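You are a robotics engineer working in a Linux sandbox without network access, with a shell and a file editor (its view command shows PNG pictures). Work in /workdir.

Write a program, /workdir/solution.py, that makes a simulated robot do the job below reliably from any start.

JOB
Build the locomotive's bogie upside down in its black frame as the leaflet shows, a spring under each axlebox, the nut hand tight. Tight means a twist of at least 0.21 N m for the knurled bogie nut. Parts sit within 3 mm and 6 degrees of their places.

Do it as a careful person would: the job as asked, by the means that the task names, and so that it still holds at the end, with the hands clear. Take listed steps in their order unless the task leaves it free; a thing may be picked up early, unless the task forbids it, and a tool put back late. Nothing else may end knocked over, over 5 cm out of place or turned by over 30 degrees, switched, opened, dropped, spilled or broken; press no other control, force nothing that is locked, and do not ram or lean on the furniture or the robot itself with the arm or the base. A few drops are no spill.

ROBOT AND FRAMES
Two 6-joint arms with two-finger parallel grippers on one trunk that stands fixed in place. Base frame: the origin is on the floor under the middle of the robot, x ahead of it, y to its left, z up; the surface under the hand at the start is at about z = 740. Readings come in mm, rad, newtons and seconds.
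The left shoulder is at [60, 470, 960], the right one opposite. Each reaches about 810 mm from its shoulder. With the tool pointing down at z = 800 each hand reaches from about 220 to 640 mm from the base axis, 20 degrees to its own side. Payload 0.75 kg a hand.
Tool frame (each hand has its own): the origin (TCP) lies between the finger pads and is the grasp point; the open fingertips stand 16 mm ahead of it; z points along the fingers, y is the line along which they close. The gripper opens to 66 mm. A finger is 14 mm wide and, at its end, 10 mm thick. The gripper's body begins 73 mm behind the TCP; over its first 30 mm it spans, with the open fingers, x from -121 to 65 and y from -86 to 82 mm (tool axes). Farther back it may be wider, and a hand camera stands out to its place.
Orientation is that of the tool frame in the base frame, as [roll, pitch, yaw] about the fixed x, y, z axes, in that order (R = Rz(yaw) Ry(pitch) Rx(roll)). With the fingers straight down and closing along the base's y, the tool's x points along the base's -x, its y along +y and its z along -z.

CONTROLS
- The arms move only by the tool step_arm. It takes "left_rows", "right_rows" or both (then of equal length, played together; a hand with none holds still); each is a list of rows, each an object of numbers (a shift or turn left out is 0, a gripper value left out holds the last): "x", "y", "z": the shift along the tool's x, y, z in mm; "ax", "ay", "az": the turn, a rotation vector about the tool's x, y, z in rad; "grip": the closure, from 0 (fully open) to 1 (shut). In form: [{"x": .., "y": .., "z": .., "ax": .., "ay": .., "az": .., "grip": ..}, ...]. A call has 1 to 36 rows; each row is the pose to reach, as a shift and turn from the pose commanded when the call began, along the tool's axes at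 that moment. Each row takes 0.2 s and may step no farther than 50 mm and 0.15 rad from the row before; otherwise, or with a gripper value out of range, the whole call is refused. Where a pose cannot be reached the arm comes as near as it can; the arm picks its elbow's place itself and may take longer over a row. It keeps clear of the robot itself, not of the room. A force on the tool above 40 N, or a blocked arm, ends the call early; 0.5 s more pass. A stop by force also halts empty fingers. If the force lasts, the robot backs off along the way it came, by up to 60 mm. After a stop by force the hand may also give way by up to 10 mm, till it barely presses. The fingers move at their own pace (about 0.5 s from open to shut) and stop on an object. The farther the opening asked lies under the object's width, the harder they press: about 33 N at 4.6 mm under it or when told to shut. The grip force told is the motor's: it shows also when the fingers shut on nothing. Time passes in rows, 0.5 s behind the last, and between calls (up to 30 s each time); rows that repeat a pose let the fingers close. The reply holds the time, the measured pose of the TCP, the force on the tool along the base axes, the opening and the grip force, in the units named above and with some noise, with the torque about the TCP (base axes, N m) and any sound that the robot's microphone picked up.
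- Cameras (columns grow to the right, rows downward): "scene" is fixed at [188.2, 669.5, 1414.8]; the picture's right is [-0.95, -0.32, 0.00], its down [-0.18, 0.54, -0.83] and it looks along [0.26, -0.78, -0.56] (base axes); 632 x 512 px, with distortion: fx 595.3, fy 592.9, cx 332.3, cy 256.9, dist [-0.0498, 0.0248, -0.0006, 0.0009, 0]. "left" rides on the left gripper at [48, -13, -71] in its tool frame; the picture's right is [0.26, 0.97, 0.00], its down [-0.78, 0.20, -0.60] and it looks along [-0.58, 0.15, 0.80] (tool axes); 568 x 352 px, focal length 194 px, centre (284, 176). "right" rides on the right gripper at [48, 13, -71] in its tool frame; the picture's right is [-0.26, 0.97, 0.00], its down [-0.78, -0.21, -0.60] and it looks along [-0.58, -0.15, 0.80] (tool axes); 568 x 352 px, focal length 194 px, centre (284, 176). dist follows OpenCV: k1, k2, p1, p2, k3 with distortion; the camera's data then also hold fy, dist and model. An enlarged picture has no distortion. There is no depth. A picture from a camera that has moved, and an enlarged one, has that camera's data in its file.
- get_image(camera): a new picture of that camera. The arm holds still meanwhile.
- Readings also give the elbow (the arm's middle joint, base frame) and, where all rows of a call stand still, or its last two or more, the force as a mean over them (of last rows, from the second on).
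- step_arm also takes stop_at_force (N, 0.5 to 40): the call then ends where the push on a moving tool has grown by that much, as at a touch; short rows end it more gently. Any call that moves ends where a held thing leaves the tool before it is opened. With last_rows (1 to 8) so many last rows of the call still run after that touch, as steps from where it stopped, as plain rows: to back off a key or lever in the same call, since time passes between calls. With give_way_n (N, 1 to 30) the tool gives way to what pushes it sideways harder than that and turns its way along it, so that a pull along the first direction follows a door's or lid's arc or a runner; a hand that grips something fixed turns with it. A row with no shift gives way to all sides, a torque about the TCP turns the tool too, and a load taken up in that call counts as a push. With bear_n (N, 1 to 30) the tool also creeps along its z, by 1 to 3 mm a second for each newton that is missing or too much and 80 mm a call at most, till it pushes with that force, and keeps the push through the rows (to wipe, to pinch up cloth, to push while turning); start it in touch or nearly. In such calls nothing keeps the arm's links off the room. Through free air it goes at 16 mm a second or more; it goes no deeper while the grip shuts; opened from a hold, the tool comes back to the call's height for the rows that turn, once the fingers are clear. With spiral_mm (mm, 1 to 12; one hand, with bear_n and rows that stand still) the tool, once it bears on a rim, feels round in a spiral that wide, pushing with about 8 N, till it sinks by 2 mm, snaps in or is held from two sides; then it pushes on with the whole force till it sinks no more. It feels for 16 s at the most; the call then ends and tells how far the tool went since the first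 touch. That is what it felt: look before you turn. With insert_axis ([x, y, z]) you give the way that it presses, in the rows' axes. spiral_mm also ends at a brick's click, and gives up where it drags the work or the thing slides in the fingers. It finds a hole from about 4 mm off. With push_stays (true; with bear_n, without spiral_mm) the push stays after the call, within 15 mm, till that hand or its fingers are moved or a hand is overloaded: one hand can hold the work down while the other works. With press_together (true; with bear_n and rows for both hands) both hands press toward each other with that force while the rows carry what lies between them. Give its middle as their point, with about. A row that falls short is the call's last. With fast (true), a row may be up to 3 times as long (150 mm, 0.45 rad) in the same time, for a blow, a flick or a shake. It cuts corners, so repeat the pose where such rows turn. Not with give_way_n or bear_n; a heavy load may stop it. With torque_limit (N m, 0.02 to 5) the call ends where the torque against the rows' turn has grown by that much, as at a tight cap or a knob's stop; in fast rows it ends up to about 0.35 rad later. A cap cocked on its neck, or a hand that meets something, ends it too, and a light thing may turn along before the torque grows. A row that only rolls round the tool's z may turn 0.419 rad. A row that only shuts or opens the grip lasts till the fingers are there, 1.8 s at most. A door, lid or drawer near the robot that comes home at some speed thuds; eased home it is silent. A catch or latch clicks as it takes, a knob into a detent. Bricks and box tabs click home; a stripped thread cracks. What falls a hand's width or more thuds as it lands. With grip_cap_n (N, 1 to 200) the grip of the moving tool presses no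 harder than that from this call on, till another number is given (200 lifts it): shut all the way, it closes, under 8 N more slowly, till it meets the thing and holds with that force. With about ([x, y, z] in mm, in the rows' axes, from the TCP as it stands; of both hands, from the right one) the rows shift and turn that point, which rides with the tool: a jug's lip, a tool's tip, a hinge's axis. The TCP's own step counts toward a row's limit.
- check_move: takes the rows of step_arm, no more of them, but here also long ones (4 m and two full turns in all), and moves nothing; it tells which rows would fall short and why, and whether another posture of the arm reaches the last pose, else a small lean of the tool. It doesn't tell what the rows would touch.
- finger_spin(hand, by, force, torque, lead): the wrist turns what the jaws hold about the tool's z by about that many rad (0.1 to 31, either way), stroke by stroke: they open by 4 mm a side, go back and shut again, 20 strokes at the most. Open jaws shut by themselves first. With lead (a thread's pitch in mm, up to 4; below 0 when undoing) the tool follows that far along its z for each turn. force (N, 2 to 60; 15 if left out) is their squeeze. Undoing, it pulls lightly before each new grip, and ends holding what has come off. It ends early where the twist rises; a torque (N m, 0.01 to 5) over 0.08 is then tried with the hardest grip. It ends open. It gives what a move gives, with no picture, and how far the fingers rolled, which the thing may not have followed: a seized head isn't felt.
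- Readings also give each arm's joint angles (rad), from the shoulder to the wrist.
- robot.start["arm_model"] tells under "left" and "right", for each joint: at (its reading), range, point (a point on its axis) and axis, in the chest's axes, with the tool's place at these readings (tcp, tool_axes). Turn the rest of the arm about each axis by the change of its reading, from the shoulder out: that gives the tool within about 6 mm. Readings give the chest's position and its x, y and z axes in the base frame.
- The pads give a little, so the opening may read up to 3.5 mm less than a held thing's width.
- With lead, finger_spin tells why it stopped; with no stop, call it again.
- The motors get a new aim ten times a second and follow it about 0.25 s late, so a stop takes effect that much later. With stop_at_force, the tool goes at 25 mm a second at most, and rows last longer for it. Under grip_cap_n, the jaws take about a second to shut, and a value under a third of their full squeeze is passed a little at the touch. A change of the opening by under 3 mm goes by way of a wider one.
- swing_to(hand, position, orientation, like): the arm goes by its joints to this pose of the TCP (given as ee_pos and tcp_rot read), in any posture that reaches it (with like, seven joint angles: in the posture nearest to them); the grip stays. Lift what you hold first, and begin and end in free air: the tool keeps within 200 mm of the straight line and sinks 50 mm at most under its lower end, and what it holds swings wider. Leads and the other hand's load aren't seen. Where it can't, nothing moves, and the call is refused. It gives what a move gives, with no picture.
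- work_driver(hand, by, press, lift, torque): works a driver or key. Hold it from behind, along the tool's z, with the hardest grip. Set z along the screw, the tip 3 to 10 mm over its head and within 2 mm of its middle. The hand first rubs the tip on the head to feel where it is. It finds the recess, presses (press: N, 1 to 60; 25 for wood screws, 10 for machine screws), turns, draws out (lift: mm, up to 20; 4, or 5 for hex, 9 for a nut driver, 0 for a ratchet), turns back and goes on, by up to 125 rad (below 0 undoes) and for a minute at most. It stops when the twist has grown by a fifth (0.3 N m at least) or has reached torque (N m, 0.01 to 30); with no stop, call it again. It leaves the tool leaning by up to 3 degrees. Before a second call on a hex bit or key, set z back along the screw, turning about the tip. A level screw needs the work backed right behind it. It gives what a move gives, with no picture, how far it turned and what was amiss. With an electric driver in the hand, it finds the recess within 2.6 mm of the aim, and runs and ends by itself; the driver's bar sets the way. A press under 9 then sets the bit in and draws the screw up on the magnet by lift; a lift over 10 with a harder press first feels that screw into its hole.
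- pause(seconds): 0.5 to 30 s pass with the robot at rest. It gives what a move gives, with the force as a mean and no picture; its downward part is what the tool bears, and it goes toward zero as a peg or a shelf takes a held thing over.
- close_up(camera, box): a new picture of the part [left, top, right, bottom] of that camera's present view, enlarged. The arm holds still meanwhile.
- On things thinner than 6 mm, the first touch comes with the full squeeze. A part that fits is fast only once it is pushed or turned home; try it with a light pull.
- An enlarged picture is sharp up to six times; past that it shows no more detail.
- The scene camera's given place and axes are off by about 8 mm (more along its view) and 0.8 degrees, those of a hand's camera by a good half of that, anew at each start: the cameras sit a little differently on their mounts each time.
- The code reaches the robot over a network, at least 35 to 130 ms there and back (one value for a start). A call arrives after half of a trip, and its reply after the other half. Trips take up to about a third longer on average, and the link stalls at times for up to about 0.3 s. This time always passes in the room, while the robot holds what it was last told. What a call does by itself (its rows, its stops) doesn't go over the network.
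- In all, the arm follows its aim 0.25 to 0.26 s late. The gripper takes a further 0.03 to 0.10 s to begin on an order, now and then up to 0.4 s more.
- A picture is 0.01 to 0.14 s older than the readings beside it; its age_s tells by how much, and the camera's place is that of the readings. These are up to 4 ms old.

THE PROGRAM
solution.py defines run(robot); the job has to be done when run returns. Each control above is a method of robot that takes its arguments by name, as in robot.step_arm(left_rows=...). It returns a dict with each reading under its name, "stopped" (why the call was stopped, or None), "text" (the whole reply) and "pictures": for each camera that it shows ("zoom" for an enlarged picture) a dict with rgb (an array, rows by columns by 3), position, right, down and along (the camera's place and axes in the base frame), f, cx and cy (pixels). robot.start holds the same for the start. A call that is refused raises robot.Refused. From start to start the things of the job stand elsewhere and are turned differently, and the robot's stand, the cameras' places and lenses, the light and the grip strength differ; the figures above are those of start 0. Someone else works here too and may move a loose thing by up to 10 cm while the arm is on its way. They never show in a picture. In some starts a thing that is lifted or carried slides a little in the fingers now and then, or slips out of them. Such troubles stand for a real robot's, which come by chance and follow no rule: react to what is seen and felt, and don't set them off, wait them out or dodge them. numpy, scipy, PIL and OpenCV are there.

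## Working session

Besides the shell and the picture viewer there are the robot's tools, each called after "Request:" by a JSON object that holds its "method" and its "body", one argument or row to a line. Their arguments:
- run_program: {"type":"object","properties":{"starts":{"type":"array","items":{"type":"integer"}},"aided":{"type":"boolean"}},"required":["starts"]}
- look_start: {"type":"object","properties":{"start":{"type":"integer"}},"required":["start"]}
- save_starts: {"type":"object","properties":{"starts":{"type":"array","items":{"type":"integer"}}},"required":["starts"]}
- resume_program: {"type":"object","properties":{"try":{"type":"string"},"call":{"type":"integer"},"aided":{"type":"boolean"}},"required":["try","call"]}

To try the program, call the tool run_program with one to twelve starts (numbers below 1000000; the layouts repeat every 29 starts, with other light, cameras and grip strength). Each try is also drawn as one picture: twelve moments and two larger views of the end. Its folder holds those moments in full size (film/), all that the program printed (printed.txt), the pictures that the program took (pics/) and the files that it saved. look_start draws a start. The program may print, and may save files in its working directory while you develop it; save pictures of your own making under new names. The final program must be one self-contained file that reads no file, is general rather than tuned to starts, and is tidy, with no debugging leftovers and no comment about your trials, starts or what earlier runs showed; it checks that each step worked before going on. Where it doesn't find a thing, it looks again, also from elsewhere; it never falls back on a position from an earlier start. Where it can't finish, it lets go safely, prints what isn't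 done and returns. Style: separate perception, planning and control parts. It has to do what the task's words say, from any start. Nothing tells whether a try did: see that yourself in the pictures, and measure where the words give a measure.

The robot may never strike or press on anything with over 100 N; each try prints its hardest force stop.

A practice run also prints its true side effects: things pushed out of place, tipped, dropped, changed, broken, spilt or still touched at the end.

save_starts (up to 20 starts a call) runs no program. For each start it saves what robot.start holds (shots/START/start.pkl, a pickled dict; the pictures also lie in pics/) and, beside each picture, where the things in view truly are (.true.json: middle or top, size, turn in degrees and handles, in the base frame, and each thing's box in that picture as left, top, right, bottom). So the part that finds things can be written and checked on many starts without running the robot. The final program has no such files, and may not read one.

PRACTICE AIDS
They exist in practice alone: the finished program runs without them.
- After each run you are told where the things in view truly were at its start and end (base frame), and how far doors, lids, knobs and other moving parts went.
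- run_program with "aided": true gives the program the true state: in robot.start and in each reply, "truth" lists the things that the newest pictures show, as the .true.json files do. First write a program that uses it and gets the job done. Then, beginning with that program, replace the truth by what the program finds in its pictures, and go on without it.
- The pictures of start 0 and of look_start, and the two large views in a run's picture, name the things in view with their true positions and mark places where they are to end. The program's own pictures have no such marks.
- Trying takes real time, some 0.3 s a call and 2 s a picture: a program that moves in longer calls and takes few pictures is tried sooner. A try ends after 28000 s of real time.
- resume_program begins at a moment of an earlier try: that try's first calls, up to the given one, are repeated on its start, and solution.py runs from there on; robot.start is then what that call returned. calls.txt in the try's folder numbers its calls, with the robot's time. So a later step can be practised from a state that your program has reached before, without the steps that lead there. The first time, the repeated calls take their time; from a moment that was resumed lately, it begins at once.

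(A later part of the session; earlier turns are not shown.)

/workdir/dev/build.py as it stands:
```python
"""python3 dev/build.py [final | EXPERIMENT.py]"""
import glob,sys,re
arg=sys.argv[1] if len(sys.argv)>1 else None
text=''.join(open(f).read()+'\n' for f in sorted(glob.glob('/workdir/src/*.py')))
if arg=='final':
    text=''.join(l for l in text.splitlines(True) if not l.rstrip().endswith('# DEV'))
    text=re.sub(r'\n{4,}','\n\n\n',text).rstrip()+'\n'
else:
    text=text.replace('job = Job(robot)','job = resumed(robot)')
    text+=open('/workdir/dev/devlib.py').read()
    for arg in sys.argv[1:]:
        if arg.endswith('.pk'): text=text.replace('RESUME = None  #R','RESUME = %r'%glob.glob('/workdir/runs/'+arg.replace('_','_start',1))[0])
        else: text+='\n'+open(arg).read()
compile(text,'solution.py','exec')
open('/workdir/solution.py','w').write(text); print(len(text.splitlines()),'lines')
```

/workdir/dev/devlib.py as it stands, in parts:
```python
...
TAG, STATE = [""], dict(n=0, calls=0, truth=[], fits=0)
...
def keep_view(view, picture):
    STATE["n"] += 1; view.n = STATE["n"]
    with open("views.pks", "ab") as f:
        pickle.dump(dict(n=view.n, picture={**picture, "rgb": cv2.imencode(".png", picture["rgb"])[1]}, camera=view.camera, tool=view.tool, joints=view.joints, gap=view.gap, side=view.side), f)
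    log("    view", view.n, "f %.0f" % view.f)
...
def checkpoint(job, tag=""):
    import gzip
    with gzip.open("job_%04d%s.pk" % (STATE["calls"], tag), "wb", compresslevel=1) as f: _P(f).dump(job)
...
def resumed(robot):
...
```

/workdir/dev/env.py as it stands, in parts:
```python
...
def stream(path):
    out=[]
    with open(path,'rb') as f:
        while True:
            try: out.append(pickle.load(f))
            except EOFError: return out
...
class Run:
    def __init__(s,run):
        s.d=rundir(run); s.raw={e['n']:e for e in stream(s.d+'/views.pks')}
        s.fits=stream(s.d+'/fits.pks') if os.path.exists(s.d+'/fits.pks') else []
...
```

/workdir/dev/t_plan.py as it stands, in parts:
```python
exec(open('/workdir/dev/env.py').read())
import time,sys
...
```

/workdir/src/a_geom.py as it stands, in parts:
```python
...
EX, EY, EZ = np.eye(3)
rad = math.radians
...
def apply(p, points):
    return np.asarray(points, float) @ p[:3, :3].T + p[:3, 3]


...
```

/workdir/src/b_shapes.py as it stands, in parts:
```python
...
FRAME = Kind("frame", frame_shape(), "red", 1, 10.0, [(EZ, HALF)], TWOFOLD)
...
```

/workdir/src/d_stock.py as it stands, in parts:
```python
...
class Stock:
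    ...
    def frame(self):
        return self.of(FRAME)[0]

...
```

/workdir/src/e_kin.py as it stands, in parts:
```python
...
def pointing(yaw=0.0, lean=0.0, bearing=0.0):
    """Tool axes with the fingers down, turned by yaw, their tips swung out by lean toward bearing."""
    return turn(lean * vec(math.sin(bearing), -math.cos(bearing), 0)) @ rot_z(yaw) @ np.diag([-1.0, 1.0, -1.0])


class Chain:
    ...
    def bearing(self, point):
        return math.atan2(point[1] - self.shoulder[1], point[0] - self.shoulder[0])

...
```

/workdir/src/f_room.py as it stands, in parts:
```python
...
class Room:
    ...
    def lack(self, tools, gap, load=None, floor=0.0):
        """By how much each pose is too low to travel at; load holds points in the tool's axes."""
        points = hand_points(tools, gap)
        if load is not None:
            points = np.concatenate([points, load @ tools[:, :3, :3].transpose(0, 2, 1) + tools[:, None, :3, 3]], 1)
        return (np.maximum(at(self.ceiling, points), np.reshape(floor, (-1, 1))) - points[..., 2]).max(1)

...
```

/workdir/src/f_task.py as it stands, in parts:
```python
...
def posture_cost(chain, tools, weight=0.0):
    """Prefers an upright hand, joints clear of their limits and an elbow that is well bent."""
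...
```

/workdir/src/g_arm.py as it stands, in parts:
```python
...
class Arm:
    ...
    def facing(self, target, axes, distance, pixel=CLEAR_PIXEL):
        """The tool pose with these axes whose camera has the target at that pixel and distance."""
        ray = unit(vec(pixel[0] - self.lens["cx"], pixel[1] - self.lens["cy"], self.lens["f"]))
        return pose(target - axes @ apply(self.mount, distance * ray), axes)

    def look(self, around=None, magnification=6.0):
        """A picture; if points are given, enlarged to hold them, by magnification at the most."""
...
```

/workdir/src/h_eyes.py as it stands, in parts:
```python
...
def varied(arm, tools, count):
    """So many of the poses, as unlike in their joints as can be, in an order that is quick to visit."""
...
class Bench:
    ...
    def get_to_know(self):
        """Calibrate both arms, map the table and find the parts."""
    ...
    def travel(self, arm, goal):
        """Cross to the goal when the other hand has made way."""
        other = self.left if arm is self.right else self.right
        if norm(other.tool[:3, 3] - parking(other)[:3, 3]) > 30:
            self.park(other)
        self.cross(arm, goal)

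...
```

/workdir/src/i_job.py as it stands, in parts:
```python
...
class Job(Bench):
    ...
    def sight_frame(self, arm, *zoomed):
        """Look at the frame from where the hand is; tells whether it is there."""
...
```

```bash
cd /workdir; cat dev/lg.py; python3 - <<'EOF'
s=open('/workdir/dev/devlib.py').read()
s=s.replace('with open("views.pks", "ab") as f:','with open("views%02d.pks" % (STATE["n"] // 60), "ab") as f:')
open('/workdir/dev/devlib.py','w').write(s)
s=open('/workdir/dev/env.py').read()
s=s.replace("s.raw={e['n']:e for e in stream(s.d+'/views.pks')}","s.raw={e['n']:e for f in _g.glob(s.d+'/views*.pks') for e in stream(f)}")
open('/workdir/dev/env.py','w').write(s)
EOF
python3 dev/lg.py 043_1 'board|fingers|\[.*board' | cut -c1-420 | head; python3 dev/lg.py 043_1 '.' 'PLAN spring right seat' 62 | grep -v "view\|rows" | cut -c1-170
```

```text
"""lg.py RUN_START regex [from_regex] [count] : filtered, compacted log"""
import sys,re,glob
d=sorted(glob.glob('/workdir/runs/%s'%sys.argv[1].replace('_','_start')))[0]
L=[l.rstrip() for l in open(d+'/log.txt') if 'joints allow' not in l and "'taken'" not in l and 'times; it' not in l]
if len(sys.argv)>3 and sys.argv[3]:
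    a=sys.argv[3].split('#'); hits=[i for i,l in enumerate(L) if re.search(a[0],l)]; L=L[hits[int(a[1]) if len(a)>1 else 0]:]
n=0; last=None
for l in L:
    if re.search(sys.argv[2],l):
        l=re.sub(r'(\d+\.\d)\d+(?=[\s\]])',lambda m:m.group(0) if abs(float(m.group(0)))<1 else m.group(1),l); l=re.sub(r'(?<=\S) +',' ',l).replace('[ ','[').replace(' ]',']').replace('array','')
        if l!=last: print(l[:300]); n+=1
        last=l
        if n>=(int(sys.argv[4]) if len(sys.argv)>4 else 60): break
board left 0.72 0.77 343 [496.9 39.8 743.0]
  fingers 0.97
 [0. -0. 0. 0. 0. -0. -0. 0. 0. -0. 0. -0.]] {'board': ([476.08, 42.14, -0.01])}
board right 0.54 0.81 283 [471.2 23.4 719.3]
  fingers 0.96
 [2.6 0.22 -0.3 -3.9 -2.8 -1.8 -2.4 -2.4 -0.64 -0.3 0.18 0.22]] {'board': ([487.26, 53.25, 0.02])}
TROUBLE the nut has left the fingers
PLAN spring right seat [346.5 25.6 747.] [542.6 -237.4 760.5] cost 4.9 lean [0.02 0.28] 11.7 25.7 20.7 [-2.5 0. 13.] t 173.5 cpu 62.6
  frame 0.76 533 [-0.88 1.6 0.05 0.42 -0.22 0.09] z 739.9
  EMPTY spring 0.22 144 [-0.66 -0.44 -0.3 3.2 0.15 0.02]
  sight 0.74 True [345.3 25.4 746.9] [-1.2 -0.23 -0.01] true [346.7 25.3 747.] tilt 0
  adapt [-1.2 -0.23 -0.01 -0.04 -0.06 0.] [0.85] 3.97
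    ease [-0.5 0.94 -5.] [1.1 3. -0.53] [-9.2, -14.0, 3.5] 0
    ease [1.1 3. 0.] [0.07 0.56 -0.2] [-2.0, -2.5, 1.5] 0
  grip 0.2 10.9 11.7 [-0.14 0.56 0.14 0.19 -0.1 -0.26]
  frame 0.81 707 [0.24 0.38 -0. -0.26 -0.25 0.21] z 739.89
  held 0.57 150 [0.08 0.13 0.01 0.26 -0.6 0.] true-fit [-1.3 -1.2 0.01] tilt 0/1
  frame 0.73 619 [-0.09 0.08 -0.2 0.27 0.08 0.03] z 739.69
    ease [1.3 -0.48 -4.] [1.4 -0.71 -3.6] [-8.5, -4.4, 3.9] 0
    ease [1.4 -0.71 -3.6] [1.2 0.31 0.51] [-11.8, -4.3, 3.3] 0
    ease [1.2 0.31 0.] [-0.87 -0.14 0.6] [-3.3, -1.1, 2.3] 0
    ease [-0.87 -0.14 0.] [-0.49 0.29 0.72] [-11.0, -3.8, 1.7] 0
    ease [-0.49 0.29 0.] [-0.59 0.39 0.72] [-9.6, -3.0, 2.3] 0
    ease [-0.59 0.39 0.] [-0.39 0.29 0.82] [-3.3, -2.0, 1.8] 0
    ease [-0.39 0.29 -4.5] [0.47 -1.1 -5.0] [-9.6, -3.8, 3.9] 0
    ease [0.47 -1.1 -4.5] [0.08 -1.4 -4.6] [-6.7, -1.5, 9.7] 1
    ease [0.08 -1.4 -4.5] [-0.41 -1.4 -4.2] [-1.8, -0.4, 9.7] 2
  BARRED 5.79
  held 0.6 149 [-0.07 0.06 0.03 0.23 -0.41 0.] true-fit [-0.78 -0.86 0.57] tilt 1/1
  frame 0.8 592 [0.58 0. 0.17 0.02 0.06 -0.42] z 739.86
    ease [1.4 -0.42 -4.] [1.1 -0.35 -7.7] [-5.3, -2.6, 3.3] 0
    ease [1.1 -0.35 -4.] [1.5 -0.54 -2.5] [-13.1, -4.1, 3.4] 0
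```

```bash
cd /workdir; python3 dev/lg.py 043_1 'ease|BARRED|held|frame|!!|SEATED' 'PLAN spring right seat#3' 45 | cut -c1-140; echo; python3 dev/lg.py 043_1 'PLAN|grip|ease|BARRED|held|frame|!!|SEATED' 'PLAN keep' 48 | cut -c1-160
```

```text
    ease [1.3 -0.24 -5.] [1.2 0.56 -3.6] [-10.6, -10.7, 3.4] 0
    ease [1.2 0.56 -3.6] [1.2 0.36 2.9] [-12.1, -13.3, 4.0] 0
    ease [1.2 0.36 2.9] [-0.96 -1.8 0.56] [1.5, 1.9, -5.3] 0
    ease [-0.96 -1.8 0.] [1.6 2.3 2.0] [2.4, 3.8, -6.0] 0
    ease [1.6 2.3 2.0] [-0.08 0.68 0.75] [-0.1, 0.1, -5.7] 0
  frame 0.72 971 [-0.12 -0.45 0.1 0.35 0.18 0.03] z 740.39
  held 0.36 153 [-0.32 0.18 -0. 0.05 0.05 0.] true-fit [-2.2 0.02 0.6] tilt 2/2
  frame 0.71 975 [0.23 -0.11 0.09 0.14 -0.12 0.01] z 740.48
  held 0.39 154 [-0.34 0.18 0.02 0.06 0.07 0.] true-fit [-2.1 0.1 0.08] tilt 1/1
  frame 0.76 826 [0.17 -0.03 -0.24 -0.13 -0.25 -0.09] z 740.24
    ease [-0.13 -0.67 -4.] [0.15 -0.18 -5.3] [1.2, 0.5, 4.9] 0
    ease [0.15 -0.18 -4.] [1.3 0.26 -0.11] [-8.6, -1.9, 3.2] 0
    ease [1.3 0.26 0.] [1.3 0.26 -0.11] [-8.2, -1.1, 2.0] 0
    ease [1.3 0.26 0.] [0.83 0.33 2.4] [-11.2, -1.3, 3.4] 0
    ease [0.83 0.33 0.] [-0.44 -0.28 2.4] [-3.0, -0.6, 2.4] 0
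    ease [-0.44 -0.28 0.] [-0.72 0.9 2.4] [-1.3, -0.6, 1.3] 0
    ease [-0.72 0.9 0.] [0.27 -1.0 2.6] [-1.1, -1.0, 1.3] 0
    ease [0.27 -1.0 0.] [1.3 -0.49 2.7] [3.1, 0.9, 1.5] 0
    ease [1.3 -0.49 0.] [-0.14 -0.82 3.0] [2.8, 0.3, 2.5] 0
    ease [-0.14 -0.82 3.0] [0.73 -0.24 2.7] [8.0, 2.3, -6.6] 0
    ease [0.73 -0.24 -4.5] [-1.3 -0.3 -4.8] [-2.3, -1.5, 9.1] 1
    ease [-1.3 -0.3 -4.5] [-1.5 -0.3 -4.8] [-12.9, -3.3, 10.1] 2
  BARRED 6.33
  held 0.4 155 [-0.34 0.27 0.02 0.05 0.02 0.] true-fit [-2.1 -0.25 0.39] tilt 1/1
  frame 0.75 736 [-0.02 -0.01 0.22 -0.1 0.08 -0.02] z 740.46
    ease [0.38 0.05 -4.] [1.9 0.31 -4.4] [-6.8, -0.8, 3.3] 0
    ease [1.9 0.31 -4.] [2.0 -0.59 0.51] [-7.3, -1.1, 3.3] 0
    ease [2.0 -0.59 0.] [-0.07 -0.97 0.8] [-7.1, -1.2, 2.6] 0
    ease [-0.07 -0.97 0.] [-0.17 -0.97 0.8] [-7.2, -1.1, 2.8] 0
    ease [-0.17 -0.97 0.] [-0.36 -0.97 0.9] [3.7, 1.4, 3.4] 0
    ease [-0.36 -0.97 0.] [-0.04 -0.39 1.1] [-6.7, 0.3, 0.7] 0
    ease [-0.04 -0.39 -4.5] [0.72 0.82 -2.0] [-4.7, -0.5, 3.9] 0
    ease [0.72 0.82 -2.0] [1.3 0.93 -0.16] [-10.1, -2.3, 4.3] 0
    ease [1.3 0.93 -1.3] [0.03 0.82 -0.01] [-4.5, -2.3, 5.4] 0
  frame 0.76 1247 [-0.21 -0.14 -0.23 0.1 0.32 0.17] z 740.23
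  SEATED spring 0.59 125 [-0.1 0.15 -0.61 -0.04 0.43 0.] true [549.8 -368.5 761.] tilt 0 in frame [58.9 29.7 21.]
  frame 0.73 631 [-0.7 0.35 0.3 0.06 -0.21 -0.2] z 740.53
    ease [-1.8 6.1 -5.] [-0.91 -1.9 -1.9] [0.1, -1.3, 2.6] 0
    ease [-0.91 -1.9 -1.9] [0.51 -0.25 0.86] [3.1, 3.9, 1.2] 0
  frame 0.8 653 [-0.23 0.14 -0.08 -0.55 -0.11 -0.27] z 740.45
  held 0.53 625 [0.36 -0.03 1.2 0.3 -0.25 0.34] true-fit [0.6 -0.06 0.08] tilt 0/1
  frame 0.76 661 [0.91 -0.09 -0.67 0.35 -0.06 0.51] z 739.78
    ease [0.83 -1.6 -4.] [-0.58 0.7 -2.0] [-0.3, 0.3, 2.9] 0
    ease [-0.58 0.7 -2.0] [-0.29 1.0 0.01] [-2.4, -1.5, 3.3] 0
    ease [-0.29 1.0 0.] [-0.07 0.62 0.11] [-3.3, -1.6, 2.8] 0

PLAN keep plate right seat [529.0 -41.6 764.1] [547.8 -302.0 796.3] cost 2.8 lean [29.8 29.7] 44.0 58.0 53.0 [0. 0. 10.5] t 1150.6 cpu 142.1
  frame 0.71 892 [-0.43 -0.09 0.26 0.49 -0.22 0.44] z 740.65
    ease [-1.0 4.5 -5.] [0.72 -2.2 -4.9] [-12.2, -8.4, 3.5] 0
    ease [0.72 -2.2 -4.9] [0.56 -1.4 -0.41] [-5.9, -3.7, 3.9] 0
    ease [0.56 -1.4 0.] [1.2 0.22 1.8] [-7.1, -4.2, 2.7] 0
    ease [1.2 0.22 1.8] [-2.7 -1.3 -0.92] [19.0, 12.1, -6.0] 0
    ease [-2.7 -1.3 -0.92] [-0.44 1.3 -0.6] [7.9, 6.9, -5.0] 0
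    ease [-0.44 1.3 0.] [0.02 1.7 -0.65] [7.7, 4.3, -5.2] 0
    ease [0.02 1.7 0.] [-0.21 0.6 -1.3] [19.1, 11.2, -6.3] 0
    ease [-0.21 0.6 -1.3] [0.26 0.18 1.1] [8.3, 4.1, 0.9] 0
  grip -1.1 43.7 44.0 [-0.57 -0.11 -1.1 0.08 -0.43 -0.12]
  frame 0.8 448 [0.55 0.56 -1.2 -0.29 -0.96 -0.3] z 739.43
  held 0.83 501 [0.96 -0.01 -0.61 -0.19 0.19 0.11] true-fit [0.07 -0.7 -0.11] tilt 0/1
  frame 0.77 486 [-0.06 0.17 0.3 -0.07 -0.02 0.08] z 739.72
    ease [2.5 0.13 -4.] [2.1 1.8 0.67] [-8.1, -2.6, 1.2] 0
    ease [2.1 1.8 0.] [1.3 0.5 0.85] [-6.6, -3.0, 0.0] 0
    ease [1.3 0.5 0.] [0.59 -0.04 0.62] [-7.9, -3.9, -0.3] 0
    ease [0.59 -0.04 0.] [0.4 -0.05 0.62] [-7.5, -3.3, -0.5] 0
    ease [0.4 -0.05 -4.5] [-0.75 -0.99 -5.6] [-6.4, -1.5, 4.8] 0
    ease [-0.75 -0.99 -4.5] [-1.6 -1.0 -5.7] [-8.5, -3.1, 8.7] 1
    ease [-1.6 -1.0 -4.5] [-1.6 -1.1 -5.7] [-4.3, -0.1, 8.1] 2
  BARRED 26.28
  held 0.83 501 [0.03 0. -0.06 -0.04 0.07 0.] true-fit [0.57 -1.0 0.05] tilt 0/1
  frame 0.73 512 [0.17 -0.03 0.18 0.14 -0.07 0.02] z 739.9
    ease [-0.86 -0.43 -4.] [-0.57 -0.23 -8.3] [-2.7, -1.6, 1.6] 0
    ease [-0.57 -0.23 -4.] [0.78 -1.8 -4.7] [-7.2, -4.9, 0.2] 0
    ease [0.78 -1.8 -4.] [1.2 -1.3 -0.21] [-9.7, -4.4, 0.4] 0
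    ease [1.2 -1.3 0.] [0.76 -0.08 0.3] [-10.2, -4.0, 0.0] 0
    ease [0.76 -0.08 0.] [0.05 0.23 1.2] [-9.2, -4.0, -0.2] 0
    ease [0.05 0.23 -4.5] [-0.87 -0.09 -4.6] [-11.6, -3.8, 5.7] 0
    ease [-0.87 -0.09 -4.5] [-0.94 -0.15 -4.5] [-8.3, -1.1, 10.7] 1
    ease [-0.94 -0.15 -4.5] [-0.95 -0.15 -4.4] [-8.7, -0.9, 11.9] 2
  BARRED 24.95
  held 0.84 501 [0.03 -0.02 -0.03 -0.03 0.03 0.01] true-fit [0.1 -0.39 -0.03] tilt 1/1
  frame 0.74 498 [0.03 -0.15 -0.11 0.03 0.01 -0.03] z 739.78
    ease [-1.5 2.2 -4.] [1.0 -0.58 -7.3] [0.0, 0.5, 1.2] 0
    ease [1.0 -0.58 -4.] [0.45 0.34 -3.0] [1.1, 2.1, 2.1] 0
    ease [0.45 0.34 -3.0] [1.0 -0.16 1.8] [0.3, 0.6, 2.0] 0
    ease [1.0 -0.16 0.] [1.0 0.33 2.8] [-4.8, -2.2, 1.3] 0
    ease [1.0 0.33 0.] [0.35 1.3 3.6] [1.1, 1.7, 1.6] 0
    ease [0.35 1.3 3.6] [0.63 -0.38 -2.0] [9.4, 4.3, -10.0] 0
    ease [0.63 -0.38 -2.0] [0.37 -0.82 0.21] [-5.6, -2.3, 1.2] 0
    ease [0.37 -0.82 0.] [0.47 -0.64 0.83] [-5.6, -2.0, 1.0] 0
    ease [0.47 -0.64 0.] [0.4 0.27 2.1] [-7.3, -2.6, 1.5] 0
    ease [0.4 0.27 -4.5] [-1.2 -0.2 -6.3] [-7.8, -3.4, 8.2] 1
    ease [-1.2 -0.2 -4.5] [-1.5 -0.37 -6.3] [-9.5, -3.9, 8.5] 2
  BARRED 26.89
  held 0.84 501 [-0.03 0. 0.05 0.03 -0.02 0.01] true-fit [0.74 -0.18 0.16] tilt 1/1
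```

```bash
cd /workdir; python3 dev/lg.py 043_1 'nut|stroke|!!|TROUBLE|grip|held|stock' 'PLAN nut right seat' 34 | cut -c1-190; echo; python3 dev/lg.py 043_6 'nut|stroke|TROUBLE|grip|held' 'PLAN nut right seat' 40 | cut -c1-150
```

```text
PLAN nut right seat [351.1 -170.6 749.] [545.3 -301.7 820.0] cost 0.21 lean [0.15 0.39] 27.8 41.8 36.8 [0. 0. 11.] t 1332.6 cpu 157.8
  EMPTY nut 0.09 142 [0.33 0.41 -0.24 -0.17 0.2 -0.]
  grip 0.57 26.5 27.8 [0.34 1.0 0.47 0.2 -0.07 -0.18]
  held 0.75 194 [0.33 0.1 -0.46 -0.11 1.4 0.] true-fit [-0.33 -0.48 1.1] tilt 1/1
  held 0.75 194 [-0.01 -0. -0.01 -0.12 -0.23 0.] true-fit [-0.94 -1.0 0.32] tilt 2/1
  stroke 0 0.33 2.5 [-0.2, 0.48, 0.1]
  nut 0.85 [1. -2.0 -0.59] [-1.3 -2.9 80.5] true [545.5 -302.6 820.] tilt 0 in frame [-0. 0. 80.]
  stroke 0 0.33 2.5 [-0.01, -0.14, 0.06]
  nut 0.85 [0.3 -0.87 -1.7] [-1.2 -3.1 79.6] true [545.5 -302.6 819.] tilt 0 in frame [-0. 0. 79.]
  stroke 0 0.33 2.5 [-0.16, 0.44, 0.06]
  nut 0.84 [-0.37 -1.6 1.5] [-1.3 -2.9 78.6] true [545.5 -302.6 818.] tilt 0 in frame [-0. 0. 78.]
  stroke 0 0.33 2.5 [-0.06, 0.24, 0.01]
  nut 0.84 [-0.66 -1.3 2.0] [-1.3 -2.6 77.9] true [545.5 -302.6 817.] tilt 0 in frame [-0. 0. 77.]
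  stroke 0 0.33 2.5 [-0.09, 0.22, 0.07]
  nut 0.83 [-0.1 -1.1 1.3] [-1.2 -2.7 76.3] true [545.5 -302.6 816.] tilt 0 in frame [-0. 0. 76.]
  stroke 0 0.33 2.6 [0.06, 0.18, 0.03]
  nut 0.82 [-0. -1.1 1.8] [-1.7 -2.8 75.7] true [545.5 -302.6 815.] tilt 0 in frame [-0. 0. 75.]
  stroke 0 0.33 2.5 [-0.14, 0.47, 0.05]
  nut 0.82 [0.36 -0.73 -0.49] [-1.5 -2.9 74.7] true [545.5 -302.6 814.] tilt 0 in frame [-0. 0. 74.]
  !! 912 step_arm stopped in row 18 (right hand): the torque grew by the amount asked; the co {}
  stroke 1 0.33 1.5 [-0.05, 0.25, -0.33]
  nut 0.79 [1.3 -1.3 -0.34] [-1.6 -2.4 73.4] true [545.5 -302.6 813.] tilt 0 in frame [-0. 0. 73.]
  !! 923 step_arm stopped in row 36 (right hand): the held thing left the tool; the commanded {}
  stroke 0 0.33 -1.5 [0.1, -0.31, -0.05]
TROUBLE the nut has left the fingers
LOST nut [554.2 -320.9 844.6]
  spot nut [701.4 -445.4 754.] 0.63 [689.8 -433.8 753.9]
  doubt nut [689.8 -433.8 753.9] 0.63 0.0
stock [] ['nut']
TROUBLE no nut can be reached
stock [] ['nut']
TROUBLE no nut can be reached
  spot nut [714.8 44.4 754.] 0.0 [706.3 37.5 749.]
stock [] ['nut']

PLAN nut right seat [279.3 20.8 748.9] [365.2 -264.7 820.6] cost 0.23 lean [0.08 0.29] 27.8 41.8 36.8 [0. 0. 11.] t 1008.6 cpu 126.2
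  EMPTY nut 0.09 142 [-0.44 -0.27 -0.37 0.2 -0.18 -0.]
  grip -1.4 26.8 27.8 [0.21 0.84 -1.6 0.07 -0.06 -0.22]
  held 0.77 199 [0.58 0.16 -0.74 -0.36 0.72 0.] true-fit [-2.4 -0.14 0.91] tilt 1/0
  stroke 0 0.3 2.6 [0.02, 0.06, -0.01]
  nut 0.87 [2.0 0.51 0.1] [2.2 -0.44 79.0] true [366.4 -262.9 820.] tilt 0 in frame [0. 0. 80.]
  stroke 0 0.3 2.5 [-0.01, 0.03, 0.02]
  nut 0.86 [-0.32 -1.0 0.74] [1.5 -0.74 77.8] true [366.4 -262.9 819.] tilt 0 in frame [0. 0. 79.]
  stroke 0 0.3 2.5 [-0.27, 0.39, 0.04]
  nut 0.87 [0.32 -0.67 1.0] [1.9 -0.67 77.0] true [366.4 -262.9 818.] tilt 0 in frame [0. 0. 78.]
  stroke 0 0.3 2.5 [-0.04, 0.01, -0.01]
  nut 0.87 [0.57 -0.26 -0.09] [2.0 -0.43 75.8] true [366.4 -262.9 817.] tilt 0 in frame [0. 0. 77.]
  stroke 0 0.3 2.5 [-0.28, 0.16, 0.09]
  nut 0.86 [0.37 -0.2 -0.75] [1.9 -0.36 74.8] true [366.4 -262.9 816.] tilt 0 in frame [0. 0. 76.]
  stroke 0 0.3 2.5 [-0.15, -0.06, 0.1]
  nut 0.87 [0.25 -0.88 -1.1] [1.9 -0.57 73.8] true [365.4 -262.9 815.] tilt 0 in frame [0. 0. 75.]
  stroke 0 0.3 2.5 [0.17, -0.12, -0.04]
  nut 0.86 [-0.25 -0.92 1.8] [1.7 -0.49 72.8] true [365.4 -262.9 814.] tilt 0 in frame [0. 0. 74.]
  stroke 1 0.3 1.7 [0.17, -0.3, -0.14]
  nut 0.85 [0.88 -1.2 1.2] [1.2 -0.29 71.9] true [365.4 -263.9 813.] tilt 0 in frame [0. 0. 73.]
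  stroke 2 0.3 -2.4 [0.25, -0.24, -0.02]
  nut 0.83 [2.1 -0.23 1.1] [1.5 -0.58 71.6] true [365.4 -263.9 813.] tilt 0 in frame [0. 0. 73.]
  stroke 0 0.3 -1.6 [-0.06, 0.05, 0.25]
  nut 0.86 [-0.89 1.6 1.7] [1.3 -0.45 71.7] true [365.4 -263.9 813.] tilt 0 in frame [0. 0. 73.]
  stroke 1 0.3 -1.8 [0.12, -0.24, -0.18]
  nut 0.16 [-0.24 -0.68 -1.1] [-2.0 1.9 68.5] true [365.4 -263.9 813.] tilt 0 in frame [0. 0. 73.]
  stroke 2 0.3 -2.3 [0.33, -0.25, -0.03]
  nut 0.83 [3.3 -0.22 1.8] [1.5 0.14 71.6] true [365.4 -262.9 813.] tilt 0 in frame [0. 0. 73.]
  stroke 3 0.3 -1.7 [0.11, -0.16, -0.09]
  SEATED nut 0.97 142 [-0.09 -0.27 -1.8 -0.69 0.08 0.] true [365.4 -262.9 813.] tilt 0 in frame [0. 0. 73.]
```

```bash
cd /workdir; cat src/d_calib.py; python3 dev/lg.py 043_6 'PLAN|grip|ease|BARRED|held|frame|!!|SEATED|sight' 'PLAN wheel set right seat' 44 | cut -c1-160
```

```text
# ======================================================================================
# Perception: where the hands and their cameras truly are
# ======================================================================================

def flat_pose(x, y, yaw):
    return pose((x, y, TABLE), rot_z(yaw))


def yaw_of(place):
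    return math.atan2(place[1, 0], place[0, 0])


def greenness(view):
    return view.tone[..., 1] - view.tone[..., 0]


def spot_board(view):
    """A first guess of the board's pose: where a mat-sized patch of green lies on the table."""
    cell, rim = 5.0, 20.0
    x, y = np.meshgrid(np.arange(50, 1000, cell), np.arange(-600, 600, cell), indexing="ij")
    ground = np.dstack([x, y, np.full(x.shape, TABLE + BOARD_HEIGHT)])
    green = (greenness(view) > 0.06) & (np.abs(view.tone[..., 2] - view.tone[..., 1]) < 0.17)
    votes = view.sample(np.where(green, 1, -0.7).astype(np.float32), view.project(ground))
    votes *= view.sees(ground.reshape(-1, 3)).reshape(x.shape)
    u, v = np.meshgrid(*[np.arange(-250, 251, cell)] * 2, indexing="ij")
    guesses = []
    for yaw in np.radians(np.arange(-90, 90, 6)):
        outside = (np.abs(np.dstack([u, v]) @ rot_z(yaw)[:2, :2]) - MAT_HALF).max(2)
        pattern = np.where(outside < 0, 1, np.where(outside < rim, -1.5, 0)).astype(np.float32)
        match = cv2.filter2D(votes, -1, pattern, borderType=cv2.BORDER_CONSTANT) / (outside < 0).sum()
        best = np.unravel_index(match.argmax(), match.shape)
        guesses.append(Fit(flat_pose(x[best], y[best], yaw), float(match[best]), 0))
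    return max(guesses, key=lambda guess: guess.score)


def fit_board(view, guess, rough):
    view = view.showing(greenness(view), 0.3)
    if not rough:
        return fit_edges(BOARD, guess, [view], spread(20, 0.1), (4, 3, 2, 2))
    starts = [slide_search(BOARD, nudged(guess, np.r_[0, 0, 0, tilt]), view, 25).pose
              for tilt in (0 * EX, 0.07 * EX, -0.07 * EX, 0.07 * EY, -0.07 * EY)]
    return max((fit_edges(BOARD, start, [view], spread(30, 0.1), (16, 12, 9, 6, 4, 3, 2, 2)) for start in starts),
               key=lambda fit: fit.score)


def fit_fingers(views):
    shape, tool = fingers(round(views[0].gap)), views[0].tool
    bare = [copy.copy(view) for view in views]
    for view in bare:
        view.screens = []
    fits = [fit_edges(shape, slide_search(shape, tool, view, 70).pose, bare, spread(10, 0.01), (24, 16, 10, 6, 4, 3, 2))
            for view in bare]
    return max(fits, key=lambda fit: fit.score)


class Calibration:
    """Finds the joints' offsets and the cameras' mounts from sightings of things that lie flat."""

    def __init__(self, arms):
        self.arms = arms
        self.sightings, self.things = [], {}
        self.values = np.zeros((len(arms), 12))

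    def add(self, arm, view, fit, name=None):
        """Note a fit of the named thing; without a name it is one of the arm's own fingers."""
        lever = np.eye(6)
        lever[:3, 3:] = np.cross(fit.pose[:3, 3] - view.eye, np.eye(3))
        wobble = lever @ np.linalg.inv(spread(0.3, 0.001) if name else spread(0.05, 0.001)) @ lever.T
        doubt = np.linalg.inv(fit.information + spread(100, 1)) + wobble
        weight = np.linalg.cholesky(np.linalg.inv(doubt)).T
        self.sightings.append((self.arms.index(arm), view.joints, view.camera, fit.pose, weight, name))
        if name and name not in self.things:
            self.things[name] = vec(*fit.pose[:2, 3], yaw_of(fit.pose))

    def misfits(self, values, things):
        mounts = [nudged(arm.nominal_mount, v[6:]) for arm, v in zip(self.arms, values)]
        rows = []
        for index, joints, camera, seen, weight, name in self.sightings:
            thing = np.eye(4)
            if name:
                thing = inverse(self.arms[index].chain.tool(joints + values[index, :6])) @ flat_pose(*things[name])
            rows.append(weight @ difference(camera @ inverse(mounts[index]) @ thing, seen))
        return np.array(rows)

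    def solve(self):
        count, usual = self.values.size, np.r_[[rad(2.5)] * 6, [3.5] * 3, [rad(0.5)] * 3]

        def unpack(x):
            return x[:count].reshape(-1, 12), dict(zip(self.things, x[count:].reshape(-1, 3)))

        def residuals(x):
            rows = self.misfits(*unpack(x))
            rows /= (1 + (rows ** 2).sum(1, keepdims=True) / 30) ** 0.25
            return np.r_[rows.ravel(), (unpack(x)[0] / usual).ravel()]

        start = np.concatenate([self.values.ravel(), *self.things.values()])
        self.values, self.things = unpack(least_squares(residuals, start, x_scale="jac", max_nfev=12).x)
        for arm, v in zip(self.arms, self.values):
            arm.offsets, arm.mount = v[:6].copy(), nudged(arm.nominal_mount, v[6:])
        return np.linalg.norm(self.misfits(self.values, self.things), axis=1)
PLAN wheel set right seat [498.4 63.6 790.6] [424.2 -254.4 784.2] cost 3.4 lean [47.1 14.6] 13.0 27.0 22.0 [0. -0. 6.] t 697.6 cpu 98.2
  frame 0.75 697 [0.24 0.11 0.04 0.48 -0.36 -0.09] z 740.53
  sight 0.64 False [496.8 63.5 790.4] [-1.6 -0.06 -0.22] true [496.7 62.1 791.] tilt 11
    ease [2.0 5.6 -5.] [-0.55 -1.2 -6.7] [-5.6, -5.9, 5.7] 0
    ease [-0.55 -1.2 -5.] [1.6 -1.4 -3.1] [-2.2, -1.0, 3.4] 0
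    ease [1.6 -1.4 -3.1] [-1.3 2.1 0.23] [-6.9, -7.5, 4.7] 0
    ease [-1.3 2.1 0.] [0.14 -0.95 0.84] [-3.7, -4.7, 3.8] 0
    ease [0.14 -0.95 0.] [0.16 0.15 1.5] [-8.4, -6.8, 5.0] 0
  grip -1.5 12.6 13.0 [-1.6 1.8 -0.03 0.03 -1.8 -0.98]
  frame 0.68 352 [-0.77 -0.26 -1.2 0.34 0.25 -0.] z 739.29
  held 0.43 388 [0.04 -0.4 1.6 0.08 1.4 0.29] true-fit [0.67 0.79 -1.8] tilt 33/2
  frame 0.62 414 [-0.28 -0.15 0.23 -0.01 0.17 0.12] z 739.52
  held 0.42 388 [0.19 -0.2 -0.02 0. 0.13 0.01] true-fit [0.58 0.85 -1.4] tilt 34/0
  frame 0.62 410 [0.49 -0.66 0.56 0.29 -0.07 -0.64] z 740.07
    ease [0.43 -0.4 -4.] [0.52 -0.21 -1.4] [1.3, 1.1, 0.7] 0
    ease [0.52 -0.21 0.] [-0.07 0.21 -0.81] [2.7, 0.7, -0.8] 0
    ease [-0.07 0.21 -4.5] [1.2 -0.39 -5.5] [-0.3, 0.4, 1.1] 0
    ease [1.2 -0.39 -4.5] [0.11 -0.68 -3.3] [-5.5, -3.9, 3.6] 0
    ease [0.11 -0.68 -3.3] [-0.79 -0.76 -1.6] [-2.8, -0.9, 4.5] 0
    ease [-0.79 -0.76 -1.6] [-0.7 -0.67 -0.79] [-3.7, -1.2, 2.8] 0
    ease [-0.7 -0.67 -4.5] [-0.6 0.13 -3.7] [-2.3, -1.7, 5.0] 0
    ease [-0.6 0.13 -3.7] [-1.3 -0.37 -3.5] [-0.3, -2.6, 12.3] 1
    ease [-1.3 -0.37 -3.5] [-1.3 -0.46 -3.5] [-2.8, -2.3, 12.4] 2
  BARRED 3.8
  held 0.52 406 [0.27 -0.05 1.0 -0.13 -16.2 -0.74] true-fit [-0.26 0.42 -3.2] tilt 36/16
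  frame 0.68 746 [0.41 -0.02 0.1 -0.39 0.14 0.55] z 740.17
  held 0.53 406 [-0.04 0.05 -0.15 -0. -0.05 0.] true-fit [0.27 1.1 -2.6] tilt 35/0
  frame 0.68 825 [-0.24 0.36 -0.26 -0.3 -0.15 0.19] z 739.91
    ease [-0.62 -1.1 -4.] [0.09 0.7 -3.4] [-1.4, 0.8, 0.9] 0
    ease [0.09 0.7 -3.4] [-0.63 -0.68 -0.92] [2.1, -0.3, -0.2] 0
    ease [-0.63 -0.68 0.] [0.46 -0.79 0.47] [0.7, 0.1, -1.1] 0
    ease [0.46 -0.79 0.] [0.77 -0.29 0.77] [-3.5, -2.1, -0.4] 0
    ease [0.77 -0.29 0.] [-0.23 -0.28 1.6] [0.5, 1.1, -0.7] 0
    ease [-0.23 -0.28 -4.5] [1.1 0.4 -1.2] [-2.6, -2.5, 0.6] 0
    ease [1.1 0.4 -1.2] [0.46 0.42 0.37] [-4.6, -2.7, 0.7] 0
    ease [0.46 0.42 -4.5] [-0.24 0.54 -1.8] [-4.3, -1.7, 0.4] 0
    ease [-0.24 0.54 -1.8] [-0.16 -0.17 -0.32] [-0.5, 0.1, 1.2] 0
  frame 0.75 1047 [0.57 0.16 0.74 0.27 -0.06 -0.01] z 740.65
  SEATED wheel set 0.65 517 [-0.67 -0.26 -4.5 3.8 0.64 -0.99] true [423.4 -255.3 782.] tilt 33 in frame [58.6 -1.2 42.]
  frame 0.73 1044 [-0.23 -0.06 -0.72 -0.1 0.07 -0.22] z 739.93
  SEATED wheel set 0.51 535 [-0.42 1.0 -3.2 1.7 0.29 -0.86] true [423.4 -255.3 782.] tilt 33 in frame [58.6 -1.2 42.]
PLAN wheel set left table [539.0 192.3 782.5] [400. 48. 788.6] cost 1.5 lean [20.0 7.5] 13.0 27.0 22.0 [-6.9 0. 6.9] t 647.0 cpu 108.5
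  sight 0.75 False [539.2 190.3 781.8] [0.19 -1.9 -0.62] true [538.6 191.8 784.] tilt 11
    ease [0.37 -1.0 -5.] [0.96 0.9 -7.5] [-3.9, 1.1, 4.2] 0
```

```bash
cd /workdir; cat > dev/e_fine.py <<'EOF'
def run(robot):
    job = resumed(robot)
    job.search = lambda *a: None
    job.get_to_know()
    arm, st = job.right, job.stock
    checkpoint(job)
    centre = st.frame.middle + 40 * EZ
    room = st.room()
    tools = np.array([arm.facing(centre, pointing(rad(yaw), rad(lean), arm.chain.bearing(centre) + rad(aside)), distance)
             for yaw in range(0, 360, 30) for lean in (0, 15, 28) for aside in (-50, 0, 50) for distance in (150, 210)])
    tools = tools[np.isfinite(posture_cost(arm.chain, tools))]
    tools = tools[room.lack(tools, arm.gap) < 0]
    for tool in varied(arm, list(tools), 18):
        job.travel(arm, tool)
        job.sight_frame(arm)
        arm.look(apply(st.frame.pose, FRAME.shape.box_corners))
    checkpoint(job)
EOF
python3 dev/build.py dev/e_fine.py
```

```text
2682 lines
```

Request:
{"method": "run_program", "body": {
  "starts": [1,6,12],
  "aided": true
}}

```text
start 1: the program crashed; ended at 106 s after 42 calls; force stops 0; side effects: none; picture: runs/044_start1/film.png
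truly, at the start (base frame, mm): bogie frame middle [538.0, -312.0, 779.0], turned -115.0 degrees; bogie spring middle [619.0, 85.0, 757.0], turned 116.0 degrees; bronze axlebox middle [397.0, 54.0, 761.0], turned -69.0 degrees; bogie spring middle [346.0, 20.0, 747.0], turned -72.0 degrees; bronze axlebox middle [450.0, 248.0, 749.0], turned -171.0 degrees; bogie spring middle [525.0, -142.0, 747.0], turned 34.0 degrees; bronze axlebox middle [333.0, 136.0, 751.0], turned 109.0 degrees; bogie spring middle [579.0, -166.0, 747.0], turned -35.0 degrees; bronze axlebox middle [395.0, 99.0, 761.0], turned -168.0 degrees; wheel set middle [545.0, 170.0, 791.0], turned -90.0 degrees; wheel set middle [545.0, 65.0, 791.0], turned -90.0 degrees; keep plate middle [525.0, -50.0, 764.0], turned 0.0 degrees; thick washer middle [387.0, -45.0, 760.0], turned -90.0 degrees; knurled bogie nut middle [347.0, -176.0, 749.0], turned 84.0 degrees; bogie parts board middle [487.0, 45.0, 766.0], turned -90.0 degrees; whistle disc middle [509.0, 343.0, 758.0], turned -90.0 degrees
truly, at the end (base frame, mm): bogie frame middle [538.0, -312.0, 779.0], turned -115.0 degrees; bogie spring middle [619.0, 85.0, 757.0], turned 116.0 degrees; bronze axlebox middle [397.0, 54.0, 761.0], turned -69.0 degrees; bogie spring middle [346.0, 20.0, 747.0], turned -72.0 degrees; bronze axlebox middle [450.0, 248.0, 749.0], turned -171.0 degrees; bogie spring middle [525.0, -142.0, 747.0], turned 34.0 degrees; bronze axlebox middle [333.0, 136.0, 751.0], turned 109.0 degrees; bogie spring middle [579.0, -166.0, 747.0], turned -35.0 degrees; bronze axlebox middle [395.0, 99.0, 761.0], turned -168.0 degrees; wheel set middle [545.0, 170.0, 791.0], turned -90.0 degrees; wheel set middle [545.0, 65.0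, 791.0], turned -90.0 degrees; keep plate middle [525.0, -50.0, 764.0], turned 0.0 degrees; thick washer middle [387.0, -45.0, 760.0], turned -90.0 degrees; knurled bogie nut middle [347.0, -176.0, 749.0], turned 84.0 degrees; bogie parts board middle [487.0, 45.0, 766.0], turned -90.0 degrees; valve bonnet middle [513.0, 465.0, 768.0], turned -90.0 degrees
Traceback (most recent call last):
  File "solution.py", line 2671, in run
    checkpoint(job)
    ~~~~~~~~~~^^^^^
  File "solution.py", line 2639, in checkpoint
    with gzip.open("job_%04d%s.pk" % (STATE["calls"], tag), "wb", compresslevel=1) as f: _P(f).dump(job)
                                                                                         ~~~~~~~~~~^^^^^
AttributeError: Can't get local object 'run.<locals>.<lambda>'

start 6: the program crashed; ended at 101 s after 42 calls; force stops 0; side effects: none; picture: runs/044_start6/film.png
truly, at the start (base frame, mm): bogie frame middle [366.0, -264.0, 779.0], turned 10.0 degrees; bogie spring middle [287.0, 65.0, 747.0], turned 30.0 degrees; bronze axlebox middle [294.0, 143.0, 758.0], turned -25.0 degrees; bogie spring middle [341.0, 51.0, 757.0], turned -148.0 degrees; bronze axlebox middle [412.0, -165.0, 749.0], turned -152.0 degrees; bogie spring middle [553.0, -188.0, 747.0], turned 8.0 degrees; bronze axlebox middle [396.0, 251.0, 751.0], turned -164.0 degrees; bogie spring middle [382.0, 24.0, 757.0], turned -117.0 degrees; bronze axlebox middle [341.0, -173.0, 751.0], turned 44.0 degrees; wheel set middle [536.0, 194.0, 783.0], turned -172.0 degrees; wheel set middle [495.0, 64.0, 791.0], turned -90.0 degrees; keep plate middle [475.0, -50.0, 764.0], turned 0.0 degrees; thick washer middle [337.0, -45.0, 760.0], turned -90.0 degrees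; knurled bogie nut middle [278.0, 21.0, 749.0], turned 79.0 degrees; bogie parts board middle [437.0, 45.0, 766.0], turned -90.0 degrees; whistle disc middle [459.0, 343.0, 758.0], turned -90.0 degrees
truly, at the end (base frame, mm): bogie frame middle [366.0, -264.0, 779.0], turned 10.0 degrees; bogie spring middle [287.0, 65.0, 747.0], turned 30.0 degrees; bronze axlebox middle [294.0, 143.0, 758.0], turned -25.0 degrees; bogie spring middle [341.0, 51.0, 757.0], turned -148.0 degrees; bronze axlebox middle [412.0, -165.0, 749.0], turned -152.0 degrees; bogie spring middle [553.0, -188.0, 747.0], turned 8.0 degrees; bronze axlebox middle [396.0, 251.0, 751.0], turned -164.0 degrees; bogie spring middle [382.0, 24.0, 757.0], turned -117.0 degrees; bronze axlebox middle [341.0, -173.0, 751.0], turned 44.0 degrees; wheel set middle [536.0, 194.0, 783.0], turned -172.0 degrees; wheel set middle [495.0, 64.0, 791.0], turned -90.0 degrees; keep plate middle [475.0, -50.0, 764.0], turned 0.0 degrees; thick washer middle [337.0, -45.0, 760.0], turned -90.0 degrees; knurled bogie nut middle [278.0, 21.0, 749.0], turned 79.0 degrees; bogie parts board middle [437.0, 45.0, 766.0], turned -90.0 degrees; valve bonnet middle [463.0, 465.0, 768.0], turned -90.0 degrees
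Traceback (most recent call last):
  File "solution.py", line 2671, in run
    checkpoint(job)
    ~~~~~~~~~~^^^^^
  File "solution.py", line 2639, in checkpoint
    with gzip.open("job_%04d%s.pk" % (STATE["calls"], tag), "wb", compresslevel=1) as f: _P(f).dump(job)
                                                                                         ~~~~~~~~~~^^^^^
AttributeError: Can't get local object 'run.<locals>.<lambda>'

start 12: the program crashed; ended at 106 s after 42 calls; force stops 0; side effects: none; picture: runs/044_start12/film.png
truly, at the start (base frame, mm): bogie frame middle [425.0, -239.0, 779.0], turned 25.0 degrees; bogie spring middle [268.0, 105.0, 747.0], turned -71.0 degrees; bronze axlebox middle [451.0, 201.0, 761.0], turned -10.0 degrees; bogie spring middle [380.0, 71.0, 757.0], turned 169.0 degrees; bronze axlebox middle [588.0, 16.0, 751.0], turned -98.0 degrees; bogie spring middle [362.0, -126.0, 757.0], turned -61.0 degrees; bronze axlebox middle [405.0, -128.0, 761.0], turned -17.0 degrees; bogie spring middle [579.0, -110.0, 746.0], turned 90.0 degrees; bronze axlebox middle [318.0, 138.0, 761.0], turned 171.0 degrees; wheel set middle [641.0, 319.0, 779.0], turned -118.0 degrees; wheel set middle [495.0, 64.0, 791.0], turned -90.0 degrees; keep plate middle [475.0, -50.0, 764.0], turned 0.0 degrees; thick washer middle [337.0, -45.0, 760.0], turned -90.0 degrees; knurled bogie nut middle [491.0, -152.0, 754.0], turned -180.0 degrees; bogie parts board middle [437.0, 45.0, 766.0], turned -90.0 degrees; whistle disc middle [459.0, 343.0, 758.0], turned -90.0 degrees
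truly, at the end (base frame, mm): bogie frame middle [425.0, -239.0, 779.0], turned 25.0 degrees; bogie spring middle [268.0, 105.0, 747.0], turned -71.0 degrees; bronze axlebox middle [451.0, 201.0, 761.0], turned -10.0 degrees; bogie spring middle [380.0, 71.0, 757.0], turned 169.0 degrees; bronze axlebox middle [588.0, 16.0, 751.0], turned -98.0 degrees; bogie spring middle [362.0, -126.0, 757.0], turned -61.0 degrees; bronze axlebox middle [405.0, -128.0, 761.0], turned -17.0 degrees; bogie spring middle [579.0, -110.0, 746.0], turned 90.0 degrees; bronze axlebox middle [318.0, 138.0, 761.0], turned 171.0 degrees; wheel set middle [641.0, 319.0, 779.0], turned -118.0 degrees; wheel set middle [495.0, 64.0, 791.0], turned -90.0 degrees; keep plate middle [475.0, -50.0, 764.0], turned 0.0 degrees; thick washer middle [337.0, -45.0, 760.0], turned -90.0 degrees; knurled bogie nut middle [491.0, -152.0, 754.0], turned -180.0 degrees; bogie parts board middle [437.0, 45.0, 766.0], turned -90.0 degrees; valve bonnet middle [463.0, 465.0, 768.0], turned -90.0 degrees
Traceback (most recent call last):
  File "solution.py", line 2671, in run
    checkpoint(job)
    ~~~~~~~~~~^^^^^
  File "solution.py", line 2639, in checkpoint
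    with gzip.open("job_%04d%s.pk" % (STATE["calls"], tag), "wb", compresslevel=1) as f: _P(f).dump(job)
                                                                                         ~~~~~~~~~~^^^^^
AttributeError: Can't get local object 'run.<locals>.<lambda>'
```

```bash
cd /workdir; sed -i 's/job.search = lambda \*a: None/Job.search = lambda *a: None/' dev/e_fine.py; python3 dev/build.py dev/e_fine.py
```

```text
2682 lines
```

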